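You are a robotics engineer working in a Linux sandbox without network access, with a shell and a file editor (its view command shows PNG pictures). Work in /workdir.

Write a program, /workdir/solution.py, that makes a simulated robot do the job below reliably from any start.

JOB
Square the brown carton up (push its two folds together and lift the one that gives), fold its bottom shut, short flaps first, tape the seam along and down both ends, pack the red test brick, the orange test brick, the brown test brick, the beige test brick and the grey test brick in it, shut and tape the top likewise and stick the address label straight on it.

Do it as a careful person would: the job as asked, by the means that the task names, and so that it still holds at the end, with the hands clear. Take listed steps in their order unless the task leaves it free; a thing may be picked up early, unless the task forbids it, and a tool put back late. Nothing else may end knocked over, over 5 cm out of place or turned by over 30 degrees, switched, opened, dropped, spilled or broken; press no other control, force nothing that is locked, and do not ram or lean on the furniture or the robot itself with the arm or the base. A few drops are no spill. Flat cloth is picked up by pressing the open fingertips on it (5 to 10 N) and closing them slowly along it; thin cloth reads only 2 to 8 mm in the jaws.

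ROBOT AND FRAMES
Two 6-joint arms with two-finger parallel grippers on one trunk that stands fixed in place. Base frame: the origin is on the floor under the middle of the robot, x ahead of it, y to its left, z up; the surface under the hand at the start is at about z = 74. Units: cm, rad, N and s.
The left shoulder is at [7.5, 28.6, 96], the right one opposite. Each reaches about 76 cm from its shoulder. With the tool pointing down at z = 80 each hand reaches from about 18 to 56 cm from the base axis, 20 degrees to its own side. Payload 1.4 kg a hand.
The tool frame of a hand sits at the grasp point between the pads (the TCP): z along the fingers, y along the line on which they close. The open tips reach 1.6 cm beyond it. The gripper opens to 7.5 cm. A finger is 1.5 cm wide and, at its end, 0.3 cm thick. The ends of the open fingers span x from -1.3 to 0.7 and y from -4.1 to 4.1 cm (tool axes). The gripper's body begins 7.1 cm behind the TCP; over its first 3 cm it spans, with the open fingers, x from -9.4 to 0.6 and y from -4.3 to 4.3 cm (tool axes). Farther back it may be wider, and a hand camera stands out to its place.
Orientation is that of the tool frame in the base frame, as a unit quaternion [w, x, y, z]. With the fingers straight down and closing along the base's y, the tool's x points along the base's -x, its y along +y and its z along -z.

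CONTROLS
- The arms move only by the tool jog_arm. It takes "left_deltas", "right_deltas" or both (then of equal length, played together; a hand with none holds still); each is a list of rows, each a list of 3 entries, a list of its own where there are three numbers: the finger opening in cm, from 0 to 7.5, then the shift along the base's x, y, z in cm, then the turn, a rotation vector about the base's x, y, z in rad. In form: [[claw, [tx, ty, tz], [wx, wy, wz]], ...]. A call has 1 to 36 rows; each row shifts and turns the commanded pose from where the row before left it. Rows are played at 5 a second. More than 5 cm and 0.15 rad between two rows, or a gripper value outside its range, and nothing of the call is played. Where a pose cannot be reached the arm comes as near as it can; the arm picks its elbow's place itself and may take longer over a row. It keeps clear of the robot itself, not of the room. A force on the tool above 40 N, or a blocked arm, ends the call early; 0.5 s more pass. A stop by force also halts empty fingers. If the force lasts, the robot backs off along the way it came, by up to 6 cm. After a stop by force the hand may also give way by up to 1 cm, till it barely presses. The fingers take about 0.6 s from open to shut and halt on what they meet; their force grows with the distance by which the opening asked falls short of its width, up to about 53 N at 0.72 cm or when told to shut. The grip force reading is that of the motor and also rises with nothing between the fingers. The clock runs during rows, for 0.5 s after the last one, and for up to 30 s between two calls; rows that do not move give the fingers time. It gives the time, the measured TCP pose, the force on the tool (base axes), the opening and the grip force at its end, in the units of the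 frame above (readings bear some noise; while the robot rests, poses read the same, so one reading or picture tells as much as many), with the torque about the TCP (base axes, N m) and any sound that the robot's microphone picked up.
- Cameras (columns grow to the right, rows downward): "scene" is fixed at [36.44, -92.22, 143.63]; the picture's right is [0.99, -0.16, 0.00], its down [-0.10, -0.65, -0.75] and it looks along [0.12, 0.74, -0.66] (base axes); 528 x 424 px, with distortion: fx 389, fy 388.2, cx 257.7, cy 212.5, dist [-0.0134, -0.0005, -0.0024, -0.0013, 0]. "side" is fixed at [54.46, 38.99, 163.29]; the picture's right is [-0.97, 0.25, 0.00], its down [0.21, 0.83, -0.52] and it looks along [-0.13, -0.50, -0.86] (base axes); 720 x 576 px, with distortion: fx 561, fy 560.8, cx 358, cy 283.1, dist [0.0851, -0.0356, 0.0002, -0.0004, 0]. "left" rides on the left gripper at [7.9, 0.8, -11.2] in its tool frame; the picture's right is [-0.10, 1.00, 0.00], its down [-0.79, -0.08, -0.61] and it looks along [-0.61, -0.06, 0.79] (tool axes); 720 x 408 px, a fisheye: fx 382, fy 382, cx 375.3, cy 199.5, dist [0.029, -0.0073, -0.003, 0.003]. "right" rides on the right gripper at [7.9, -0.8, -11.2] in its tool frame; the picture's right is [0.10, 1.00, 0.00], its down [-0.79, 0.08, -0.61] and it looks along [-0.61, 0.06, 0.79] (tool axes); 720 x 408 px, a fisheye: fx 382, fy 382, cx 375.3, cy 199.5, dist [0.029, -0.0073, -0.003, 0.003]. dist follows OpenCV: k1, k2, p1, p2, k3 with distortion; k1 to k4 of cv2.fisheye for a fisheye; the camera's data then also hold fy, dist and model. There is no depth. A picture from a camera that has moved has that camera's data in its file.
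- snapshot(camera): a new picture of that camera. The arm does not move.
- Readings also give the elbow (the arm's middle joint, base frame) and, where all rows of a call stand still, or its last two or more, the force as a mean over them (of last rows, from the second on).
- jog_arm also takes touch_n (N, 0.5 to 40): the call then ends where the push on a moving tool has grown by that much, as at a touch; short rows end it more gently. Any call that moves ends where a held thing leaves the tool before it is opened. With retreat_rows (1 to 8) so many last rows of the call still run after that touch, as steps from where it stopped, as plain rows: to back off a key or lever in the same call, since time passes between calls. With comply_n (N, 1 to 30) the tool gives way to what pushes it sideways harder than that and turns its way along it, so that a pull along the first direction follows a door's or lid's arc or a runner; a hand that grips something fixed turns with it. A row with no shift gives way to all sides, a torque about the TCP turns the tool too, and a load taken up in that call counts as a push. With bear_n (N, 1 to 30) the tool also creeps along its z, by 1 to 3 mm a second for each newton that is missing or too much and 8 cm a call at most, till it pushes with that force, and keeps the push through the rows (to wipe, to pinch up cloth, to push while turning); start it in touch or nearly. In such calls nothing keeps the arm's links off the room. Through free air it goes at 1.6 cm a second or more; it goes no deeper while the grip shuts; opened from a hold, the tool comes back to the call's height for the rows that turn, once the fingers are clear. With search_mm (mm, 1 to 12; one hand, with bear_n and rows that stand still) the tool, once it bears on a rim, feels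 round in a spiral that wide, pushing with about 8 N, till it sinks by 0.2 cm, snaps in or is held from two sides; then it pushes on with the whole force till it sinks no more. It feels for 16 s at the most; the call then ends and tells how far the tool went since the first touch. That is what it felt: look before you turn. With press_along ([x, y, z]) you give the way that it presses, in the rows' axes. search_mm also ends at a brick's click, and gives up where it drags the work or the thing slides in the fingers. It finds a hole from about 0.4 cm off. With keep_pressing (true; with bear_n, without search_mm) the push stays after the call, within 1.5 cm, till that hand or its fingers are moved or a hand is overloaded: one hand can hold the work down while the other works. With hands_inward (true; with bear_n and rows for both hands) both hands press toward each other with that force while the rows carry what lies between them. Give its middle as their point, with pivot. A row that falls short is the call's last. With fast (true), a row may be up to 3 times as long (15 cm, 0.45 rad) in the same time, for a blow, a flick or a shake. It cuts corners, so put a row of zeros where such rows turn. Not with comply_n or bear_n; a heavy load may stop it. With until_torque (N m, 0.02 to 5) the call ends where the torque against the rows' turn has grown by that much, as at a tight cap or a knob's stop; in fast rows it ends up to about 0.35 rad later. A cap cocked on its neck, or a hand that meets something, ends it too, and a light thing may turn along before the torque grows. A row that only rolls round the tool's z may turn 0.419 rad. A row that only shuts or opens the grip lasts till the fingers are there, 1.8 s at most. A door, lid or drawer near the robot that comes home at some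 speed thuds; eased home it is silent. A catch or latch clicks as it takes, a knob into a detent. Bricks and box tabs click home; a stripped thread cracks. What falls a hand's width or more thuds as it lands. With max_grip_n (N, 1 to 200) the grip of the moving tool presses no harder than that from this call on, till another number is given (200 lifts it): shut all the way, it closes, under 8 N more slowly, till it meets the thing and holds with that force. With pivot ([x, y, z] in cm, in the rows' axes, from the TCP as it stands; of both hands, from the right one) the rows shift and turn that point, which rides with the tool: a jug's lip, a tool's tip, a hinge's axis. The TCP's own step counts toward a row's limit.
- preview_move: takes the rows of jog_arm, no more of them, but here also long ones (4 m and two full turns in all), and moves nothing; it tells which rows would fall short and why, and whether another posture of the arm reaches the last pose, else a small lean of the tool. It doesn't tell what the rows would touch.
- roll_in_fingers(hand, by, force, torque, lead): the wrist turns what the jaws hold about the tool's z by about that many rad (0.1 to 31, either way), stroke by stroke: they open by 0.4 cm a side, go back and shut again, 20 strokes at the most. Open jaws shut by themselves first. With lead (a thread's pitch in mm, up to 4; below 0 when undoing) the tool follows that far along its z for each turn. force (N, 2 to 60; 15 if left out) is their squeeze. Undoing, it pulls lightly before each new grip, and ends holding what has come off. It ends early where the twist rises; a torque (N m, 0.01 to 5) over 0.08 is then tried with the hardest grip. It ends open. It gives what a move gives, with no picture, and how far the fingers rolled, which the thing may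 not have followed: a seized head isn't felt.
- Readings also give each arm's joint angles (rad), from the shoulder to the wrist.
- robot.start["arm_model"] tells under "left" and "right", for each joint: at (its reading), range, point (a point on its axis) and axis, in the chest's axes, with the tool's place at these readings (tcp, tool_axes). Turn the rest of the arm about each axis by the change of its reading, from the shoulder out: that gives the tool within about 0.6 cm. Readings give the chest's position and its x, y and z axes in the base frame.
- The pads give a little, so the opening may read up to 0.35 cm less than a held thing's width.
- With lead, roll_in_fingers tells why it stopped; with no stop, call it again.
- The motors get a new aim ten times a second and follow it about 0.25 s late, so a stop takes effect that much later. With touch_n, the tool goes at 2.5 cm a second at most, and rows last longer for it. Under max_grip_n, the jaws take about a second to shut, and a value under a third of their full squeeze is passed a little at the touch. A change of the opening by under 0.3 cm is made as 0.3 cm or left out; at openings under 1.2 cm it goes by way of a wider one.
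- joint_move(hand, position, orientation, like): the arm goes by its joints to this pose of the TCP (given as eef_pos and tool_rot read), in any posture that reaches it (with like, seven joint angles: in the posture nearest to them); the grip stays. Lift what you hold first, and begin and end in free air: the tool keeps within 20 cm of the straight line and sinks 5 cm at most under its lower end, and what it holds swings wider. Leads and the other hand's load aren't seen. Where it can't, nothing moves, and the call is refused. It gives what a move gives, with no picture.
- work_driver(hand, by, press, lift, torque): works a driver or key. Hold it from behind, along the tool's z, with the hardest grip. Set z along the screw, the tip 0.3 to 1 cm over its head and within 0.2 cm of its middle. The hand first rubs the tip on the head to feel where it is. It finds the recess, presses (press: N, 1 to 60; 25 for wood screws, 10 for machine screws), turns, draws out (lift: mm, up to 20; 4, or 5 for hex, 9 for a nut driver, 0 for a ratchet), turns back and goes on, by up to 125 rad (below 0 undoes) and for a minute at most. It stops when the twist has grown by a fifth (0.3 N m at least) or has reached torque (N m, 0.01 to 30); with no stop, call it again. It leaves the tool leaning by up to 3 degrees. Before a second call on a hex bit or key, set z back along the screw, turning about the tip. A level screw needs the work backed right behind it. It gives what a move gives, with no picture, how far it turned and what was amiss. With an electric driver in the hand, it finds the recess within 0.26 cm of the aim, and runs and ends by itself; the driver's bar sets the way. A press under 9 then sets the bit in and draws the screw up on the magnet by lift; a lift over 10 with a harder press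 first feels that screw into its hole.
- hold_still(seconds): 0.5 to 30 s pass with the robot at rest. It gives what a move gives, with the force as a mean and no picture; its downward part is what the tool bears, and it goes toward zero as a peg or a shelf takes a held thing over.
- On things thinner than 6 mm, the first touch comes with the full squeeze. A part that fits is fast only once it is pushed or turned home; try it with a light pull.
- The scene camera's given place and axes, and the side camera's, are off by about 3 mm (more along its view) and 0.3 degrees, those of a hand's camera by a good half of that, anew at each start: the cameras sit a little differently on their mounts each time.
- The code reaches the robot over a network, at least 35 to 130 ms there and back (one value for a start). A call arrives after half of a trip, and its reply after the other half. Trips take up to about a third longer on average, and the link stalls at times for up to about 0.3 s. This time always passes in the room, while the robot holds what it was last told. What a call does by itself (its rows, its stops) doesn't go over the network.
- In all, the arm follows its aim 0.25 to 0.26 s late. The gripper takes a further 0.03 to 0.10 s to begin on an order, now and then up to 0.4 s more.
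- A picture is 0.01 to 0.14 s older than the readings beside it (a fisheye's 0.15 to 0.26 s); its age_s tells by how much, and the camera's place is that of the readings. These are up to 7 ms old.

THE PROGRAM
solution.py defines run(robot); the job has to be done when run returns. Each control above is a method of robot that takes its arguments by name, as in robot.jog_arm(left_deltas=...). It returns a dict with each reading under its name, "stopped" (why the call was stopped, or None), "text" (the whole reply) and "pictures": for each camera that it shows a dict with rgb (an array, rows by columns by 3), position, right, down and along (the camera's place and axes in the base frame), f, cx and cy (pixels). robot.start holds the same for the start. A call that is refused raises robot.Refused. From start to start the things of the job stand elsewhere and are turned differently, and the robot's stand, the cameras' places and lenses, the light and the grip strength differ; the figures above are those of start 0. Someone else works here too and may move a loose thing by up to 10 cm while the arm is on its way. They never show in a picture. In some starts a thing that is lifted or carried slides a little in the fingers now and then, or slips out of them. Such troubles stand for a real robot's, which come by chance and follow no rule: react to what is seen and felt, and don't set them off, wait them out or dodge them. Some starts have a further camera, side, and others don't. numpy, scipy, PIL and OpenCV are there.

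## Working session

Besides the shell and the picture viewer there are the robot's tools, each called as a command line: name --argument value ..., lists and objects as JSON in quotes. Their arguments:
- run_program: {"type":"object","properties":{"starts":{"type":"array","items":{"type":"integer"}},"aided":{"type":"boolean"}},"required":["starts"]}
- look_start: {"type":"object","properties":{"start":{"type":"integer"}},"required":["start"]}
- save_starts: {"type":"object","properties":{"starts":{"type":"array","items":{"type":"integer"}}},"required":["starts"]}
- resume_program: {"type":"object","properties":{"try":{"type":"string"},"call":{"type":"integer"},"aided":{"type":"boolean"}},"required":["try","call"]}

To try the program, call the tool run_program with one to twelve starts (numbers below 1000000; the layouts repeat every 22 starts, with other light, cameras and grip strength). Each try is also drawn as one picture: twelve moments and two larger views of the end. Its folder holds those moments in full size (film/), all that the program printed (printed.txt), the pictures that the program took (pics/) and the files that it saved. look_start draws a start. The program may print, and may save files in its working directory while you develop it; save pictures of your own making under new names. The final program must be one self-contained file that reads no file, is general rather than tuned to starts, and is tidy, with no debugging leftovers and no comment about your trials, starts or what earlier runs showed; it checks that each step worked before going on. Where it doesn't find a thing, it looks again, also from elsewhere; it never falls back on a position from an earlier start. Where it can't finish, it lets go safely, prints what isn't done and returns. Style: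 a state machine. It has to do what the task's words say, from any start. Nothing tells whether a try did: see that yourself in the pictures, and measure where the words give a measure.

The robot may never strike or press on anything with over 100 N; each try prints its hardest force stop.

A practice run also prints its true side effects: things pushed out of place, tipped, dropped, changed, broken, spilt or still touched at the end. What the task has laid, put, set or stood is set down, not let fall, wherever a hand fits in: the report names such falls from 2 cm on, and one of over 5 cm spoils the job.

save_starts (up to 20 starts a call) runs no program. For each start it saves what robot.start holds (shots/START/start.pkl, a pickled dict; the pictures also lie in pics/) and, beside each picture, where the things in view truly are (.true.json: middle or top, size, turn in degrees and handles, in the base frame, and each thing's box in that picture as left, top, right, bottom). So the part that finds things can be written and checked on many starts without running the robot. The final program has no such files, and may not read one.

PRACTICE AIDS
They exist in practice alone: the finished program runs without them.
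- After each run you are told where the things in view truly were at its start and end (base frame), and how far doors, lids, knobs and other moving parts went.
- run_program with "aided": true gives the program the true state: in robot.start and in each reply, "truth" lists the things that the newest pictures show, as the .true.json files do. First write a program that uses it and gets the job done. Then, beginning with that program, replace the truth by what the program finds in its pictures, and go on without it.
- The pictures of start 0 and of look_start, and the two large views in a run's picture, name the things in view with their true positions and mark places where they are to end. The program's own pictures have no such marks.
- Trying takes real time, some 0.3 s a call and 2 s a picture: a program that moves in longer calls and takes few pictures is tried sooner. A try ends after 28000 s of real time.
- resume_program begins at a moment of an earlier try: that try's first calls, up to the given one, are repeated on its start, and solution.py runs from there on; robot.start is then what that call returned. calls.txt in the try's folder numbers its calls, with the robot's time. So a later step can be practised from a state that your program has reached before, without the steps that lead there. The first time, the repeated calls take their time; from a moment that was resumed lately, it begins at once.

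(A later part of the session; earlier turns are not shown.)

```bash
cd /workdir; python3 - <<'E'
import pickle, json, pprint, glob
import numpy as np
for i in range(26):
    s=pickle.load(open(f'shots/{i}/start.pkl','rb'))
    th={}
    for f in glob.glob(f'shots/{i}/pics/*.true.json'):
        for t in json.load(open(f))['things']:
            key=t['name']+(str(t['centre']) if t['name']=='test brick' else '')
            th[key]=t
    print('==',i,list(s['pictures'].keys()), s['left_eef_pos'], s['right_eef_pos'], s['chest position'])
    for c in ['scene','side']:
        if c in s['pictures']:
            p=s['pictures'][c]; print('   cam',c,p['position'],p['along'],p['f'],p['rgb'].shape)
    for k,t in th.items():
        if 'flap' in k or 'wall' in k: continue
        print('   ',t['name'],t.get('centre',t.get('top')),t.get('size'),t.get('yaw'),t.get('tilt'))
E
```

```text
== 0 ['scene', 'right', 'left', 'side'] [26.87, 6.7, 99.89] [28.88, -16.75, 102.58] [-0.01, 0.0, 95.99]
   cam scene [ 36.44 -92.22 143.63] [ 0.1172  0.7398 -0.6626] 389.0 (424, 528, 3)
   cam side [ 54.46  38.99 163.29] [-0.1265 -0.4994 -0.8571] 561.0 (576, 720, 3)
    brown carton [46.6, -28.2, 74.2] [24.0, 10.1, 0.4] -61.0 0
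    test brick [32.8, -7.7, 75.6] [9.0, 4.2, 3.2] -122.0 0
    brown carton inside [42.7, -30.3, 82.8] [22.8, 15.8] -61.0 None
    test brick [44.5, -3.2, 75.6] [9.0, 4.2, 3.2] -171.0 0
    test brick [46.0, 20.8, 75.6] [9.0, 4.2, 3.2] 151.0 0
    test brick [36.4, 11.6, 75.6] [9.0, 4.2, 3.2] -100.0 0
    test brick [45.9, 7.2, 75.6] [9.0, 4.2, 3.2] -55.0 0
    address label [58.7, -6.2, 81.5] [7.6, 11.4, 0.0] -91.0 0
    label feeder [61.3, -6.2, 77.7] [12.0, 11.8, 7.5] -91.0 0
== 1 ['scene', 'right', 'left', 'side'] [37.68, 24.3, 95.56] [27.04, -5.26, 95.61] [0.01, -0.0, 96.0]
   cam scene [ 31.92 -55.33 162.23] [ 0.2085  0.5201 -0.8283] 429.8 (424, 528, 3)
   cam side [-20.6  -82.4  218.62] [ 0.4237  0.4264 -0.7992] 773.0 (576, 720, 3)
    brown carton [52.0, -6.5, 74.2] [24.0, 10.1, 0.4] -90.0 0
    test brick [37.0, 13.1, 75.6] [9.0, 4.2, 3.2] 171.0 0
    brown carton inside [47.5, -6.5, 82.8] [22.8, 15.8] -90.0 None
    test brick [59.9, 32.8, 75.6] [9.0, 4.2, 3.2] 168.0 0
    test brick [44.4, 38.2, 75.6] [9.0, 4.2, 3.2] 119.0 0
    test brick [41.0, 29.0, 75.6] [9.0, 4.2, 3.2] 2.0 0
    test brick [52.0, 10.1, 75.6] [9.0, 4.2, 3.2] -156.0 0
    address label [63.5, 18.0, 81.5] [7.6, 11.4, 0.0] -90.0 0
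    label feeder [66.1, 18.0, 77.7] [12.0, 11.8, 7.5] -90.0 0
== 2 ['scene', 'right', 'left', 'side'] [29.02, 16.78, 98.86] [31.95, -10.22, 95.62] [0.0, -0.0, 96.0]
   cam scene [  3.79 -75.26 139.91] [ 0.3719  0.6299 -0.6819] 440.6 (424, 528, 3)
   cam side [ 82.95  25.85 165.86] [-0.3944 -0.3933 -0.8305] 626.5 (576, 720, 3)
    brown carton [39.5, -18.5, 74.2] [24.0, 10.1, 0.4] -87.0 0
    test brick [43.3, 2.9, 75.6] [9.0, 4.2, 3.2] 3.0 0
    brown carton inside [35.0, -18.7, 82.8] [22.8, 15.8] -87.0 None
    test brick [38.9, 29.4, 75.6] [9.0, 4.2, 3.2] -157.0 0
    test brick [34.8, 11.8, 75.6] [9.0, 4.2, 3.2] 168.0 0
    test brick [41.8, 20.4, 75.6] [9.0, 4.2, 3.2] -12.0 0
    test brick [48.8, 12.8, 75.6] [9.0, 4.2, 3.2] -180.0 0
    address label [60.8, 5.7, 81.5] [7.6, 11.4, 0.0] -71.0 0
== 3 ['scene', 'right', 'left', 'side'] [35.25, 17.69, 95.64] [29.83, -14.97, 102.08] [-0.02, 0.01, 96.0]
   cam scene [ 32.9  -87.16 143.54] [ 0.2259  0.7313 -0.6436] 439.7 (424, 528, 3)
   cam side [ 72.09  89.23 163.25] [-0.1857 -0.7579 -0.6254] 773.0 (576, 720, 3)
    brown carton [50.9, -19.1, 74.2] [24.0, 10.1, 0.4] -85.0 0
    test brick [35.4, -1.8, 75.6] [9.0, 4.2, 3.2] -99.0 0
    brown carton inside [46.4, -19.5, 82.8] [22.8, 15.8] -85.0 None
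    test brick [41.7, 9.9, 75.6] [9.0, 4.2, 3.2] -20.0 0
    test brick [46.8, 0.3, 75.6] [9.0, 4.2, 3.2] -35.0 0
    test brick [45.6, 22.5, 75.6] [9.0, 4.2, 3.2] 0.0 0
    test brick [56.5, 15.4, 75.6] [9.0, 4.2, 3.2] -96.0 0
    address label [66.9, 6.5, 81.5] [7.6, 11.4, 0.0] -112.0 0
    label feeder [69.3, 5.6, 77.7] [12.0, 11.8, 7.5] -112.0 0
== 4 ['scene', 'right', 'left', 'side'] [30.7, 25.19, 95.54] [26.73, -6.19, 98.12] [0.01, 0.01, 96.0]
   cam scene [ 71.04 -63.75 156.53] [-0.2474  0.5668 -0.7858] 417.1 (424, 528, 3)
   cam side [ 14.68 -76.87 139.45] [ 0.379   0.6802 -0.6274] 638.5 (576, 720, 3)
    brown carton [47.0, -11.5, 74.2] [24.0, 10.1, 0.4] -90.0 0
    test brick [41.1, 32.6, 75.6] [9.0, 4.2, 3.2] -29.0 0
    brown carton inside [42.5, -11.5, 82.8] [22.8, 15.8] -90.0 None
    test brick [56.7, 25.4, 75.6] [9.0, 4.2, 3.2] 179.0 0
    test brick [41.7, 8.1, 75.6] [9.0, 4.2, 3.2] 173.0 0
    test brick [36.0, 24.0, 75.6] [9.0, 4.2, 3.2] 2.0 0
    test brick [38.1, 16.0, 75.6] [9.0, 4.2, 3.2] 20.0 0
    address label [58.5, 13.0, 81.5] [7.6, 11.4, 0.0] -90.0 0
    label feeder [61.1, 13.0, 77.7] [12.0, 11.8, 7.5] -90.0 0
== 5 ['scene', 'right', 'left', 'side'] [28.31, 43.04, 95.38] [35.58, -17.43, 95.67] [-0.01, 0.02, 96.0]
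   cam scene [ 13.77 -82.72 146.44] [ 0.4016  0.57   -0.7168] 442.2 (424, 528, 3)
   cam side [  -2.67 -116.95  217.7 ] [ 0.3095  0.5565 -0.7711] 773.0 (576, 720, 3)
    test brick [41.5, 0.0, 75.6] [9.0, 4.2, 3.2] 161.0 0
    brown carton inside [47.5, -26.5, 82.8] [22.8, 15.8] -90.0 None
    test brick [62.4, 11.6, 75.6] [9.0, 4.2, 3.2] 161.0 0
    test brick [46.0, -10.4, 75.6] [9.0, 4.2, 3.2] 5.0 0
    test brick [50.2, 13.1, 75.6] [9.0, 4.2, 3.2] 167.0 0
    test brick [55.0, -6.0, 75.6] [9.0, 4.2, 3.2] -97.0 0
    address label [63.5, -2.0, 81.5] [7.6, 11.4, 0.0] -90.0 0
    label feeder [66.1, -2.0, 77.7] [12.0, 11.8, 7.5] -90.0 0
== 6 ['scene', 'right', 'left', 'side'] [27.25, 45.56, 95.8] [30.13, -14.25, 101.03] [-0.01, -0.01, 96.0]
   cam scene [ 25.23  58.47 167.12] [ 0.2104 -0.6056 -0.7675] 543.5 (424, 528, 3)
   cam side [ 30.11 -65.75 167.12] [ 0.2609  0.4768 -0.8394] 530.6 (576, 720, 3)
    brown carton [52.3, -22.7, 74.2] [24.0, 10.1, 0.4] -92.0 0
    test brick [41.3, -2.2, 75.6] [9.0, 4.2, 3.2] -140.0 0
    brown carton inside [47.9, -22.5, 82.8] [22.8, 15.8] -92.0 None
    test brick [41.0, 9.8, 75.6] [9.0, 4.2, 3.2] -5.0 0
    test brick [53.4, -2.2, 75.6] [9.0, 4.2, 3.2] -77.0 0
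    test brick [43.0, 22.2, 75.6] [9.0, 4.2, 3.2] 148.0 0
    test brick [60.3, 18.6, 75.6] [9.0, 4.2, 3.2] 35.0 0
    address label [68.9, -0.4, 81.5] [7.6, 11.4, 0.0] -51.0 0
== 7 ['scene', 'right', 'left', 'side'] [33.71, 20.61, 97.65] [32.31, -9.08, 95.74] [-0.01, -0.01, 95.98]
   cam scene [ -7.82 -93.72 152.19] [ 0.4944  0.6451 -0.5826] 574.0 (424, 528, 3)
   cam side [ 81.63  43.71 159.12] [-0.3034 -0.4673 -0.8304] 563.1 (576, 720, 3)
    brown carton [50.1, -11.3, 74.2] [24.0, 10.1, 0.4] -84.0 0
    test brick [37.3, 8.3, 75.6] [9.0, 4.2, 3.2] 18.0 0
    brown carton inside [45.6, -11.8, 82.8] [22.8, 15.8] -84.0 None
    test brick [45.7, 29.0, 75.6] [9.0, 4.2, 3.2] 140.0 0
    test brick [50.3, 7.1, 75.6] [9.0, 4.2, 3.2] -167.0 0
    test brick [34.4, 20.8, 75.6] [9.0, 4.2, 3.2] -51.0 0
    test brick [60.7, 28.6, 75.6] [9.0, 4.2, 3.2] -28.0 0
    address label [62.4, 12.2, 81.5] [7.6, 11.4, 0.0] -108.0 0
== 8 ['scene', 'right', 'left', 'side'] [32.28, 22.52, 95.54] [27.06, -4.81, 100.18] [-0.01, 0.01, 96.0]
   cam scene [ 26.59 -61.23 159.47] [ 0.2642  0.5506 -0.7919] 396.8 (424, 528, 3)
   cam side [ 86.77  44.29 159.47] [-0.3913 -0.4508 -0.8023] 576.6 (576, 720, 3)
    brown carton [47.0, -11.5, 74.2] [24.0, 10.1, 0.4] -90.0 0
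    test brick [36.8, 16.8, 75.6] [9.0, 4.2, 3.2] -171.0 0
    brown carton inside [42.5, -11.5, 82.8] [22.8, 15.8] -90.0 None
    test brick [40.6, 32.3, 75.6] [9.0, 4.2, 3.2] 179.0 0
    test brick [47.3, 10.5, 75.6] [9.0, 4.2, 3.2] -96.0 0
    test brick [37.6, 7.6, 75.6] [9.0, 4.2, 3.2] -12.0 0
    test brick [51.7, 30.6, 75.6] [9.0, 4.2, 3.2] -74.0 0
    address label [58.5, 13.0, 81.5] [7.6, 11.4, 0.0] -90.0 0
    label feeder [61.1, 13.0, 77.7] [12.0, 11.8, 7.5] -90.0 0
== 9 ['scene', 'right', 'left', 'side'] [29.62, 15.8, 98.81] [26.62, -5.48, 100.89] [-0.0, -0.01, 96.01]
   cam scene [ 29.28 -77.56 139.26] [ 0.2572  0.7349 -0.6275] 416.1 (424, 528, 3)
   cam side [ 36.57  73.29 139.25] [ 0.0962 -0.7678 -0.6334] 597.1 (576, 720, 3)
    brown carton [50.5, -13.4, 74.2] [24.0, 10.1, 0.4] -92.0 0
    test brick [32.8, 2.6, 75.6] [9.0, 4.2, 3.2] 50.0 0
    brown carton inside [46.0, -13.3, 82.8] [22.8, 15.8] -92.0 None
    test brick [36.0, 17.0, 75.6] [9.0, 4.2, 3.2] -2.0 0
    test brick [49.3, 6.5, 75.6] [9.0, 4.2, 3.2] -71.0 0
    test brick [35.0, 32.3, 75.6] [9.0, 4.2, 3.2] -88.0 0
    test brick [51.2, 27.0, 75.6] [9.0, 4.2, 3.2] 99.0 0
    address label [58.5, 13.0, 81.5] [7.6, 11.4, 0.0] -90.0 0
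    label feeder [61.1, 13.0, 77.7] [12.0, 11.8, 7.5] -90.0 0
== 10 ['scene', 'right', 'left', 'side'] [28.55, 17.33, 100.11] [32.3, -8.22, 95.63] [0.02, 0.0, 95.99]
   cam scene [  5.66 -72.71 138.96] [ 0.4336  0.6577 -0.6159] 398.7 (424, 528, 3)
   cam side [ 63.3  -64.6  160.86] [-0.1352  0.6106 -0.7803] 527.0 (576, 720, 3)
    test brick [35.4, 13.4, 75.6] [9.0, 4.2, 3.2] -94.0 0
    brown carton inside [47.5, -11.5, 82.8] [22.8, 15.8] -90.0 None
    test brick [63.5, 25.4, 75.6] [9.0, 4.2, 3.2] 8.0 0
    test brick [48.5, 22.9, 75.6] [9.0, 4.2, 3.2] -103.0 0
    test brick [45.0, 6.4, 75.6] [9.0, 4.2, 3.2] 99.0 0
    test brick [39.6, 32.7, 75.6] [9.0, 4.2, 3.2] -164.0 0
    address label [63.5, 13.0, 81.5] [7.6, 11.4, 0.0] -90.0 0
== 11 ['scene', 'right', 'left', 'side'] [34.09, 20.3, 95.58] [30.7, -12.2, 99.21] [-0.02, -0.0, 95.99]
   cam scene [ 37.96 -65.87 161.96] [ 0.1646  0.5464 -0.8212] 377.7 (424, 528, 3)
   cam side [ 44.18  74.49 135.85] [ 0.1252 -0.8057 -0.579 ] 639.4 (576, 720, 3)
    brown carton [47.4, -17.1, 74.2] [24.0, 10.1, 0.4] -80.0 0
    test brick [46.4, 7.7, 75.6] [9.0, 4.2, 3.2] 102.0 0
    brown carton inside [43.0, -17.9, 82.8] [22.8, 15.8] -80.0 None
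    test brick [45.8, 18.8, 75.6] [9.0, 4.2, 3.2] 178.0 0
    test brick [55.9, 9.1, 75.6] [9.0, 4.2, 3.2] 150.0 0
    test brick [49.6, 29.9, 75.6] [9.0, 4.2, 3.2] 28.0 0
    test brick [68.9, 20.2, 75.6] [9.0, 4.2, 3.2] 49.0 0
    address label [70.9, 5.6, 81.5] [7.6, 11.4, 0.0] -115.0 0
== 12 ['scene', 'right', 'left', 'side'] [27.02, 45.06, 95.49] [31.05, -12.19, 95.63] [0.0, 0.01, 96.02]
   cam scene [ 12.87 -92.62 143.25] [ 0.3514  0.6787 -0.6449] 488.9 (424, 528, 3)
   cam side [  -5.37 -156.54  178.02] [ 0.3084  0.7852 -0.537 ] 773.0 (576, 720, 3)
    brown carton [38.6, -24.0, 74.2] [24.0, 10.1, 0.4] -88.0 0
    test brick [29.4, -2.6, 75.6] [9.0, 4.2, 3.2] -62.0 0
    brown carton inside [34.2, -24.1, 82.8] [22.8, 15.8] -88.0 None
    test brick [34.2, 10.6, 75.6] [9.0, 4.2, 3.2] -2.0 0
    test brick [44.6, -2.1, 75.6] [9.0, 4.2, 3.2] -71.0 0
    test brick [32.3, 25.1, 75.6] [9.0, 4.2, 3.2] -158.0 0
    test brick [54.1, 16.8, 75.6] [9.0, 4.2, 3.2] -42.0 0
    address label [54.8, 2.5, 81.5] [7.6, 11.4, 0.0] -83.0 0
    label feeder [57.4, 2.8, 77.7] [12.0, 11.8, 7.5] -83.0 0
== 13 ['scene', 'right', 'left', 'side'] [25.06, 47.71, 97.49] [26.94, -6.56, 100.06] [0.01, -0.01, 96.01]
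   cam scene [ 36.92 -53.34 173.12] [ 0.1993  0.4278 -0.8816] 392.3 (424, 528, 3)
   cam side [ 26.87  51.92 173.12] [ 0.2804 -0.487  -0.8272] 657.0 (576, 720, 3)
    brown carton [51.4, -15.5, 74.2] [24.0, 10.1, 0.4] -92.0 0
    test brick [42.6, 3.3, 75.6] [9.0, 4.2, 3.2] -75.0 0
    brown carton inside [47.0, -15.3, 82.8] [22.8, 15.8] -92.0 None
    test brick [45.7, 13.2, 75.6] [9.0, 4.2, 3.2] -11.0 0
    test brick [55.3, 1.1, 75.6] [9.0, 4.2, 3.2] -2.0 0
    test brick [51.2, 32.2, 75.6] [9.0, 4.2, 3.2] 78.0 0
    test brick [67.0, 24.5, 75.6] [9.0, 4.2, 3.2] 167.0 0
    address label [68.4, 4.5, 81.5] [7.6, 11.4, 0.0] -100.0 0
== 14 ['scene', 'right', 'left', 'side'] [31.41, 24.06, 102.54] [32.11, -9.07, 95.63] [0.01, -0.0, 95.99]
   cam scene [ 46.11  78.43 146.28] [ 0.0216 -0.7346 -0.6781] 446.0 (424, 528, 3)
   cam side [ 30.69 -56.88 166.14] [ 0.2615  0.476  -0.8397] 495.2 (576, 720, 3)
    brown carton [48.3, -12.7, 74.2] [24.0, 10.1, 0.4] -76.0 0
    test brick [46.6, 38.7, 75.6] [9.0, 4.2, 3.2] 72.0 0
    brown carton inside [44.0, -13.7, 82.8] [22.8, 15.8] -76.0 None
    test brick [42.3, 5.3, 75.6] [9.0, 4.2, 3.2] -6.0 0
    test brick [68.2, 26.3, 75.6] [9.0, 4.2, 3.2] 84.0 0
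    test brick [45.5, 22.9, 75.6] [9.0, 4.2, 3.2] 82.0 0
    test brick [53.4, 10.3, 75.6] [9.0, 4.2, 3.2] -85.0 0
    address label [66.5, 10.8, 81.5] [7.6, 11.4, 0.0] -120.0 0
== 15 ['scene', 'right', 'left', 'side'] [33.74, 21.17, 97.73] [32.58, -8.12, 95.66] [-0.0, -0.0, 96.0]
   cam scene [ 16.67 -64.86 158.48] [ 0.262   0.5382 -0.8011] 378.0 (424, 528, 3)
   cam side [ 82.87 -48.3  158.48] [-0.4516  0.3669 -0.8133] 540.5 (576, 720, 3)
    brown carton [36.6, -17.4, 74.2] [24.0, 10.1, 0.4] -85.0 0
    test brick [31.0, 6.1, 75.6] [9.0, 4.2, 3.2] -12.0 0
    brown carton inside [32.2, -17.9, 82.8] [22.8, 15.8] -85.0 None
    test brick [28.5, 15.6, 75.6] [9.0, 4.2, 3.2] 87.0 0
    test brick [42.5, 4.7, 75.6] [9.0, 4.2, 3.2] -81.0 0
    test brick [35.1, 31.0, 75.6] [9.0, 4.2, 3.2] 2.0 0
    test brick [47.6, 23.1, 75.6] [9.0, 4.2, 3.2] -174.0 0
    address label [54.8, 7.6, 81.5] [7.6, 11.4, 0.0] -84.0 0
    label feeder [57.4, 7.9, 77.7] [12.0, 11.8, 7.5] -84.0 0
== 16 ['scene', 'right', 'left', 'side'] [31.26, 11.8, 98.79] [29.44, -15.02, 100.22] [0.01, 0.01, 95.99]
   cam scene [ 78.98 -61.4  156.61] [-0.3897  0.4948 -0.7767] 415.3 (424, 528, 3)
   cam side [  8.21 -68.07 156.61] [ 0.3698  0.4651 -0.8043] 650.4 (576, 720, 3)
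    brown carton [45.1, -23.4, 74.2] [24.0, 10.1, 0.4] -77.0 0
    test brick [37.1, 27.7, 75.6] [9.0, 4.2, 3.2] -15.0 0
    brown carton inside [40.7, -24.4, 82.8] [22.8, 15.8] -77.0 None
    test brick [40.3, 5.7, 75.6] [9.0, 4.2, 3.2] -17.0 0
    test brick [28.6, -3.7, 75.6] [9.0, 4.2, 3.2] 31.0 0
    test brick [34.7, 14.3, 75.6] [9.0, 4.2, 3.2] -9.0 0
    test brick [47.9, 17.0, 75.6] [9.0, 4.2, 3.2] -171.0 0
    address label [54.4, 1.0, 81.5] [7.6, 11.4, 0.0] -111.0 0
    label feeder [56.8, 0.0, 77.7] [12.0, 11.8, 7.5] -111.0 0
== 17 ['scene', 'right', 'left', 'side'] [23.37, 49.33, 101.88] [26.93, -5.49, 95.6] [0.0, -0.0, 95.99]
   cam scene [ 39.78 -81.37 146.41] [ 0.1453  0.723  -0.6754] 428.0 (424, 528, 3)
   cam side [ 10.58  51.88 170.04] [ 0.2993 -0.4414 -0.8459] 469.3 (576, 720, 3)
    brown carton [48.4, -13.6, 74.2] [24.0, 10.1, 0.4] -71.0 0
    test brick [61.1, 32.3, 75.6] [9.0, 4.2, 3.2] 88.0 0
    brown carton inside [44.2, -15.1, 82.8] [22.8, 15.8] -71.0 None
    test brick [38.6, 10.4, 75.6] [9.0, 4.2, 3.2] -9.0 0
    test brick [49.1, 8.0, 75.6] [9.0, 4.2, 3.2] -82.0 0
    test brick [45.0, 31.7, 75.6] [9.0, 4.2, 3.2] 88.0 0
    test brick [53.9, 19.7, 75.6] [9.0, 4.2, 3.2] 26.0 0
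    address label [66.4, 12.6, 81.5] [7.6, 11.4, 0.0] -84.0 0
== 18 ['scene', 'right', 'left', 'side'] [32.61, 22.98, 95.57] [32.4, -7.83, 95.67] [-0.0, 0.0, 95.99]
   cam scene [ 42.35 -81.95 136.43] [ 0.0749  0.8041 -0.5898] 420.7 (424, 528, 3)
   cam side [ 72.04  50.62 159.76] [-0.2309 -0.5076 -0.8301] 536.7 (576, 720, 3)
    brown carton [46.7, -13.8, 74.2] [24.0, 10.1, 0.4] -94.0 0
    test brick [46.8, 5.0, 75.6] [9.0, 4.2, 3.2] -30.0 0
    brown carton inside [42.3, -13.4, 82.8] [22.8, 15.8] -94.0 None
    test brick [45.5, 15.4, 75.6] [9.0, 4.2, 3.2] 154.0 0
    test brick [62.2, 5.4, 75.6] [9.0, 4.2, 3.2] 173.0 0
    test brick [40.9, 26.4, 75.6] [9.0, 4.2, 3.2] -47.0 0
    test brick [57.5, 31.9, 75.6] [9.0, 4.2, 3.2] 131.0 0
    address label [63.1, 16.6, 81.5] [7.6, 11.4, 0.0] -98.0 0
== 19 ['scene', 'right', 'left', 'side'] [26.81, 45.29, 98.44] [34.52, -19.23, 95.63] [0.01, -0.02, 95.98]
   cam scene [ 46.39 -84.25 152.54] [ 0.1048  0.6905 -0.7157] 408.9 (424, 528, 3)
   cam side [ 89.46  67.78 152.54] [-0.3335 -0.6941 -0.638 ] 753.6 (576, 720, 3)
    brown carton [52.3, -23.2, 74.2] [24.0, 10.1, 0.4] -95.0 0
    test brick [42.8, -0.4, 75.6] [9.0, 4.2, 3.2] -4.0 0
    brown carton inside [47.8, -22.9, 82.8] [22.8, 15.8] -95.0 None
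    test brick [51.2, 7.9, 75.6] [9.0, 4.2, 3.2] 32.0 0
    test brick [52.5, -2.6, 75.6] [9.0, 4.2, 3.2] 93.0 0
    test brick [42.9, 23.7, 75.6] [9.0, 4.2, 3.2] -92.0 0
    test brick [55.6, 21.6, 75.6] [9.0, 4.2, 3.2] -159.0 0
    address label [66.7, -1.0, 81.5] [7.6, 11.4, 0.0] -80.0 0
== 20 ['scene', 'right', 'left', 'side'] [31.56, 30.49, 100.93] [27.14, -1.64, 95.65] [-0.0, 0.01, 96.0]
   cam scene [ 35.52 -60.51 162.74] [ 0.1522  0.5722 -0.8059] 366.8 (424, 528, 3)
   cam side [  28.12 -110.32  218.32] [ 0.13    0.6027 -0.7873] 773.0 (576, 720, 3)
    brown carton [38.9, -8.3, 74.2] [24.0, 10.1, 0.4] -68.0 0
    test brick [50.1, 14.6, 75.6] [9.0, 4.2, 3.2] 173.0 0
    brown carton inside [34.7, -10.0, 82.8] [22.8, 15.8] -68.0 None
    test brick [44.1, 22.3, 75.6] [9.0, 4.2, 3.2] 9.0 0
    test brick [44.3, 41.3, 75.6] [9.0, 4.2, 3.2] 49.0 0
    test brick [35.8, 30.6, 75.6] [9.0, 4.2, 3.2] -21.0 0
    test brick [35.9, 11.5, 75.6] [9.0, 4.2, 3.2] -24.0 0
    address label [61.7, 21.0, 81.5] [7.6, 11.4, 0.0] -77.0 0
== 21 ['scene', 'right', 'left', 'side'] [30.64, 24.86, 95.51] [26.97, -3.6, 95.67] [-0.0, -0.0, 96.01]
   cam scene [ 37.35 -69.23 152.98] [ 0.1322  0.6739 -0.7269] 383.5 (424, 528, 3)
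   cam side [ 82.13  64.67 152.98] [-0.3571 -0.5932 -0.7215] 591.9 (576, 720, 3)
    brown carton [44.0, -8.7, 74.2] [24.0, 10.1, 0.4] -74.0 0
    test brick [37.5, 13.2, 75.6] [9.0, 4.2, 3.2] 7.0 0
    brown carton inside [39.7, -10.0, 82.8] [22.8, 15.8] -74.0 None
    test brick [34.8, 23.5, 75.6] [9.0, 4.2, 3.2] -75.0 0
    test brick [47.0, 14.0, 75.6] [9.0, 4.2, 3.2] -88.0 0
    test brick [34.4, 34.5, 75.6] [9.0, 4.2, 3.2] 139.0 0
    test brick [49.8, 39.7, 75.6] [9.0, 4.2, 3.2] -85.0 0
    address label [56.0, 26.0, 81.5] [7.6, 11.4, 0.0] -110.0 0
    label feeder [58.5, 25.1, 77.7] [12.0, 11.8, 7.5] -110.0 0
== 22 ['scene', 'right', 'left', 'side'] [32.75, 8.01, 95.6] [35.28, -17.76, 95.65] [0.01, 0.01, 96.02]
   cam scene [ -1.21 -76.51 142.73] [ 0.4588  0.5975 -0.6577] 448.7 (424, 528, 3)
   cam side [   9.42 -142.67  195.07] [ 0.2284  0.6834 -0.6934] 773.0 (576, 720, 3)
    brown carton [46.6, -28.2, 74.2] [24.0, 10.1, 0.4] -61.0 0
    test brick [32.8, -7.7, 75.6] [9.0, 4.2, 3.2] -122.0 0
    brown carton inside [42.7, -30.3, 82.8] [22.8, 15.8] -61.0 None
    test brick [44.5, -3.2, 75.6] [9.0, 4.2, 3.2] -171.0 0
    test brick [46.0, 20.8, 75.6] [9.0, 4.2, 3.2] 151.0 0
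    test brick [36.4, 11.6, 75.6] [9.0, 4.2, 3.2] -100.0 0
    test brick [45.9, 7.2, 75.6] [9.0, 4.2, 3.2] -55.0 0
    address label [58.7, -6.2, 81.5] [7.6, 11.4, 0.0] -91.0 0
    label feeder [61.3, -6.2, 77.7] [12.0, 11.8, 7.5] -91.0 0
== 23 ['scene', 'right', 'left', 'side'] [33.23, 30.14, 95.6] [27.48, -2.22, 95.6] [0.0, -0.0, 96.0]
   cam scene [ 20.67 -60.59 153.31] [ 0.3115  0.5709 -0.7597] 407.8 (424, 528, 3)
   cam side [ 78.57  68.28 153.31] [-0.3384 -0.5986 -0.7261] 554.8 (576, 720, 3)
    brown carton [52.0, -6.5, 74.2] [24.0, 10.1, 0.4] -90.0 0
    test brick [37.0, 13.1, 75.6] [9.0, 4.2, 3.2] 171.0 0
    brown carton inside [47.5, -6.5, 82.8] [22.8, 15.8] -90.0 None
    test brick [59.9, 32.8, 75.6] [9.0, 4.2, 3.2] 168.0 0
    test brick [44.4, 38.2, 75.6] [9.0, 4.2, 3.2] 119.0 0
    test brick [41.0, 29.0, 75.6] [9.0, 4.2, 3.2] 2.0 0
    test brick [52.0, 10.1, 75.6] [9.0, 4.2, 3.2] -156.0 0
    address label [63.5, 18.0, 81.5] [7.6, 11.4, 0.0] -90.0 0
    label feeder [66.1, 18.0, 77.7] [12.0, 11.8, 7.5] -90.0 0
== 24 ['scene', 'right', 'left', 'side'] [29.0, 16.85, 98.31] [26.54, -7.16, 98.85] [-0.01, -0.0, 96.0]
   cam scene [ 23.11 -61.48 163.02] [ 0.2301  0.4694 -0.8525] 402.9 (424, 528, 3)
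   cam side [ 76.41 -78.08 190.34] [-0.2635  0.5094 -0.8192] 773.0 (576, 720, 3)
    brown carton [39.5, -18.5, 74.2] [24.0, 10.1, 0.4] -87.0 0
    test brick [43.3, 2.9, 75.6] [9.0, 4.2, 3.2] 3.0 0
    brown carton inside [35.0, -18.7, 82.8] [22.8, 15.8] -87.0 None
    test brick [38.9, 29.4, 75.6] [9.0, 4.2, 3.2] -157.0 0
    test brick [34.8, 11.8, 75.6] [9.0, 4.2, 3.2] 168.0 0
    test brick [41.8, 20.4, 75.6] [9.0, 4.2, 3.2] -12.0 0
    test brick [48.8, 12.8, 75.6] [9.0, 4.2, 3.2] -180.0 0
    address label [60.8, 5.7, 81.5] [7.6, 11.4, 0.0] -71.0 0
== 25 ['scene', 'right', 'left', 'side'] [34.93, 18.28, 95.62] [30.21, -14.07, 101.08] [-0.01, -0.02, 96.0]
   cam scene [ 12.58 -61.58 160.58] [ 0.4217  0.4418 -0.7918] 450.5 (424, 528, 3)
   cam side [ 86.14  35.43 160.58] [-0.3419 -0.4883 -0.8029] 677.1 (576, 720, 3)
    brown carton [50.9, -19.1, 74.2] [24.0, 10.1, 0.4] -85.0 0
    test brick [35.4, -1.8, 75.6] [9.0, 4.2, 3.2] -99.0 0
    brown carton inside [46.4, -19.5, 82.8] [22.8, 15.8] -85.0 None
    test brick [41.7, 9.9, 75.6] [9.0, 4.2, 3.2] -20.0 0
    test brick [46.8, 0.3, 75.6] [9.0, 4.2, 3.2] -35.0 0
    test brick [45.6, 22.5, 75.6] [9.0, 4.2, 3.2] 0.0 0
    test brick [56.5, 15.4, 75.6] [9.0, 4.2, 3.2] -96.0 0
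    address label [66.9, 6.5, 81.5] [7.6, 11.4, 0.0] -112.0 0
    label feeder [69.3, 5.6, 77.7] [12.0, 11.8, 7.5] -112.0 0
```

View /workdir/shots/0/pics/000_side.png

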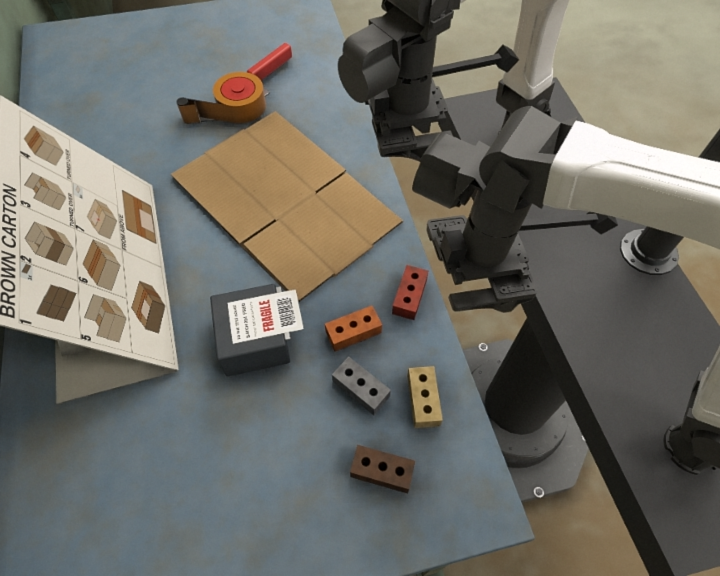

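```bash
cd /workdir; mkdir -p tmp; python3 - <<'E'
from PIL import Image, ImageDraw
for name,rng in (('a',range(0,12)),('b',range(12,24))):
    W,H=528,424
    sh=Image.new('RGB',(W*4,H*3))
    for k,i in enumerate(rng):
        im=Image.open(f'shots/{i}/pics/000_scene.png').convert('RGB')
        ImageDraw.Draw(im).text((5,5),str(i),fill=(255,255,0))
        sh.paste(im,((k%4)*W,(k//4)*H))
    sh.save(f'tmp/scene_{name}.png')
    sh=Image.new('RGB',(W*4,H*3))
    for k,i in enumerate(rng):
        im=Image.open(f'shots/{i}/pics/000_side.png').convert('RGB').resize((W,H))
        ImageDraw.Draw(im).text((5,5),str(i),fill=(255,255,0))
        sh.paste(im,((k%4)*W,(k//4)*H))
    sh.save(f'tmp/side_{name}.png')
E
```

```text
(no output)
```

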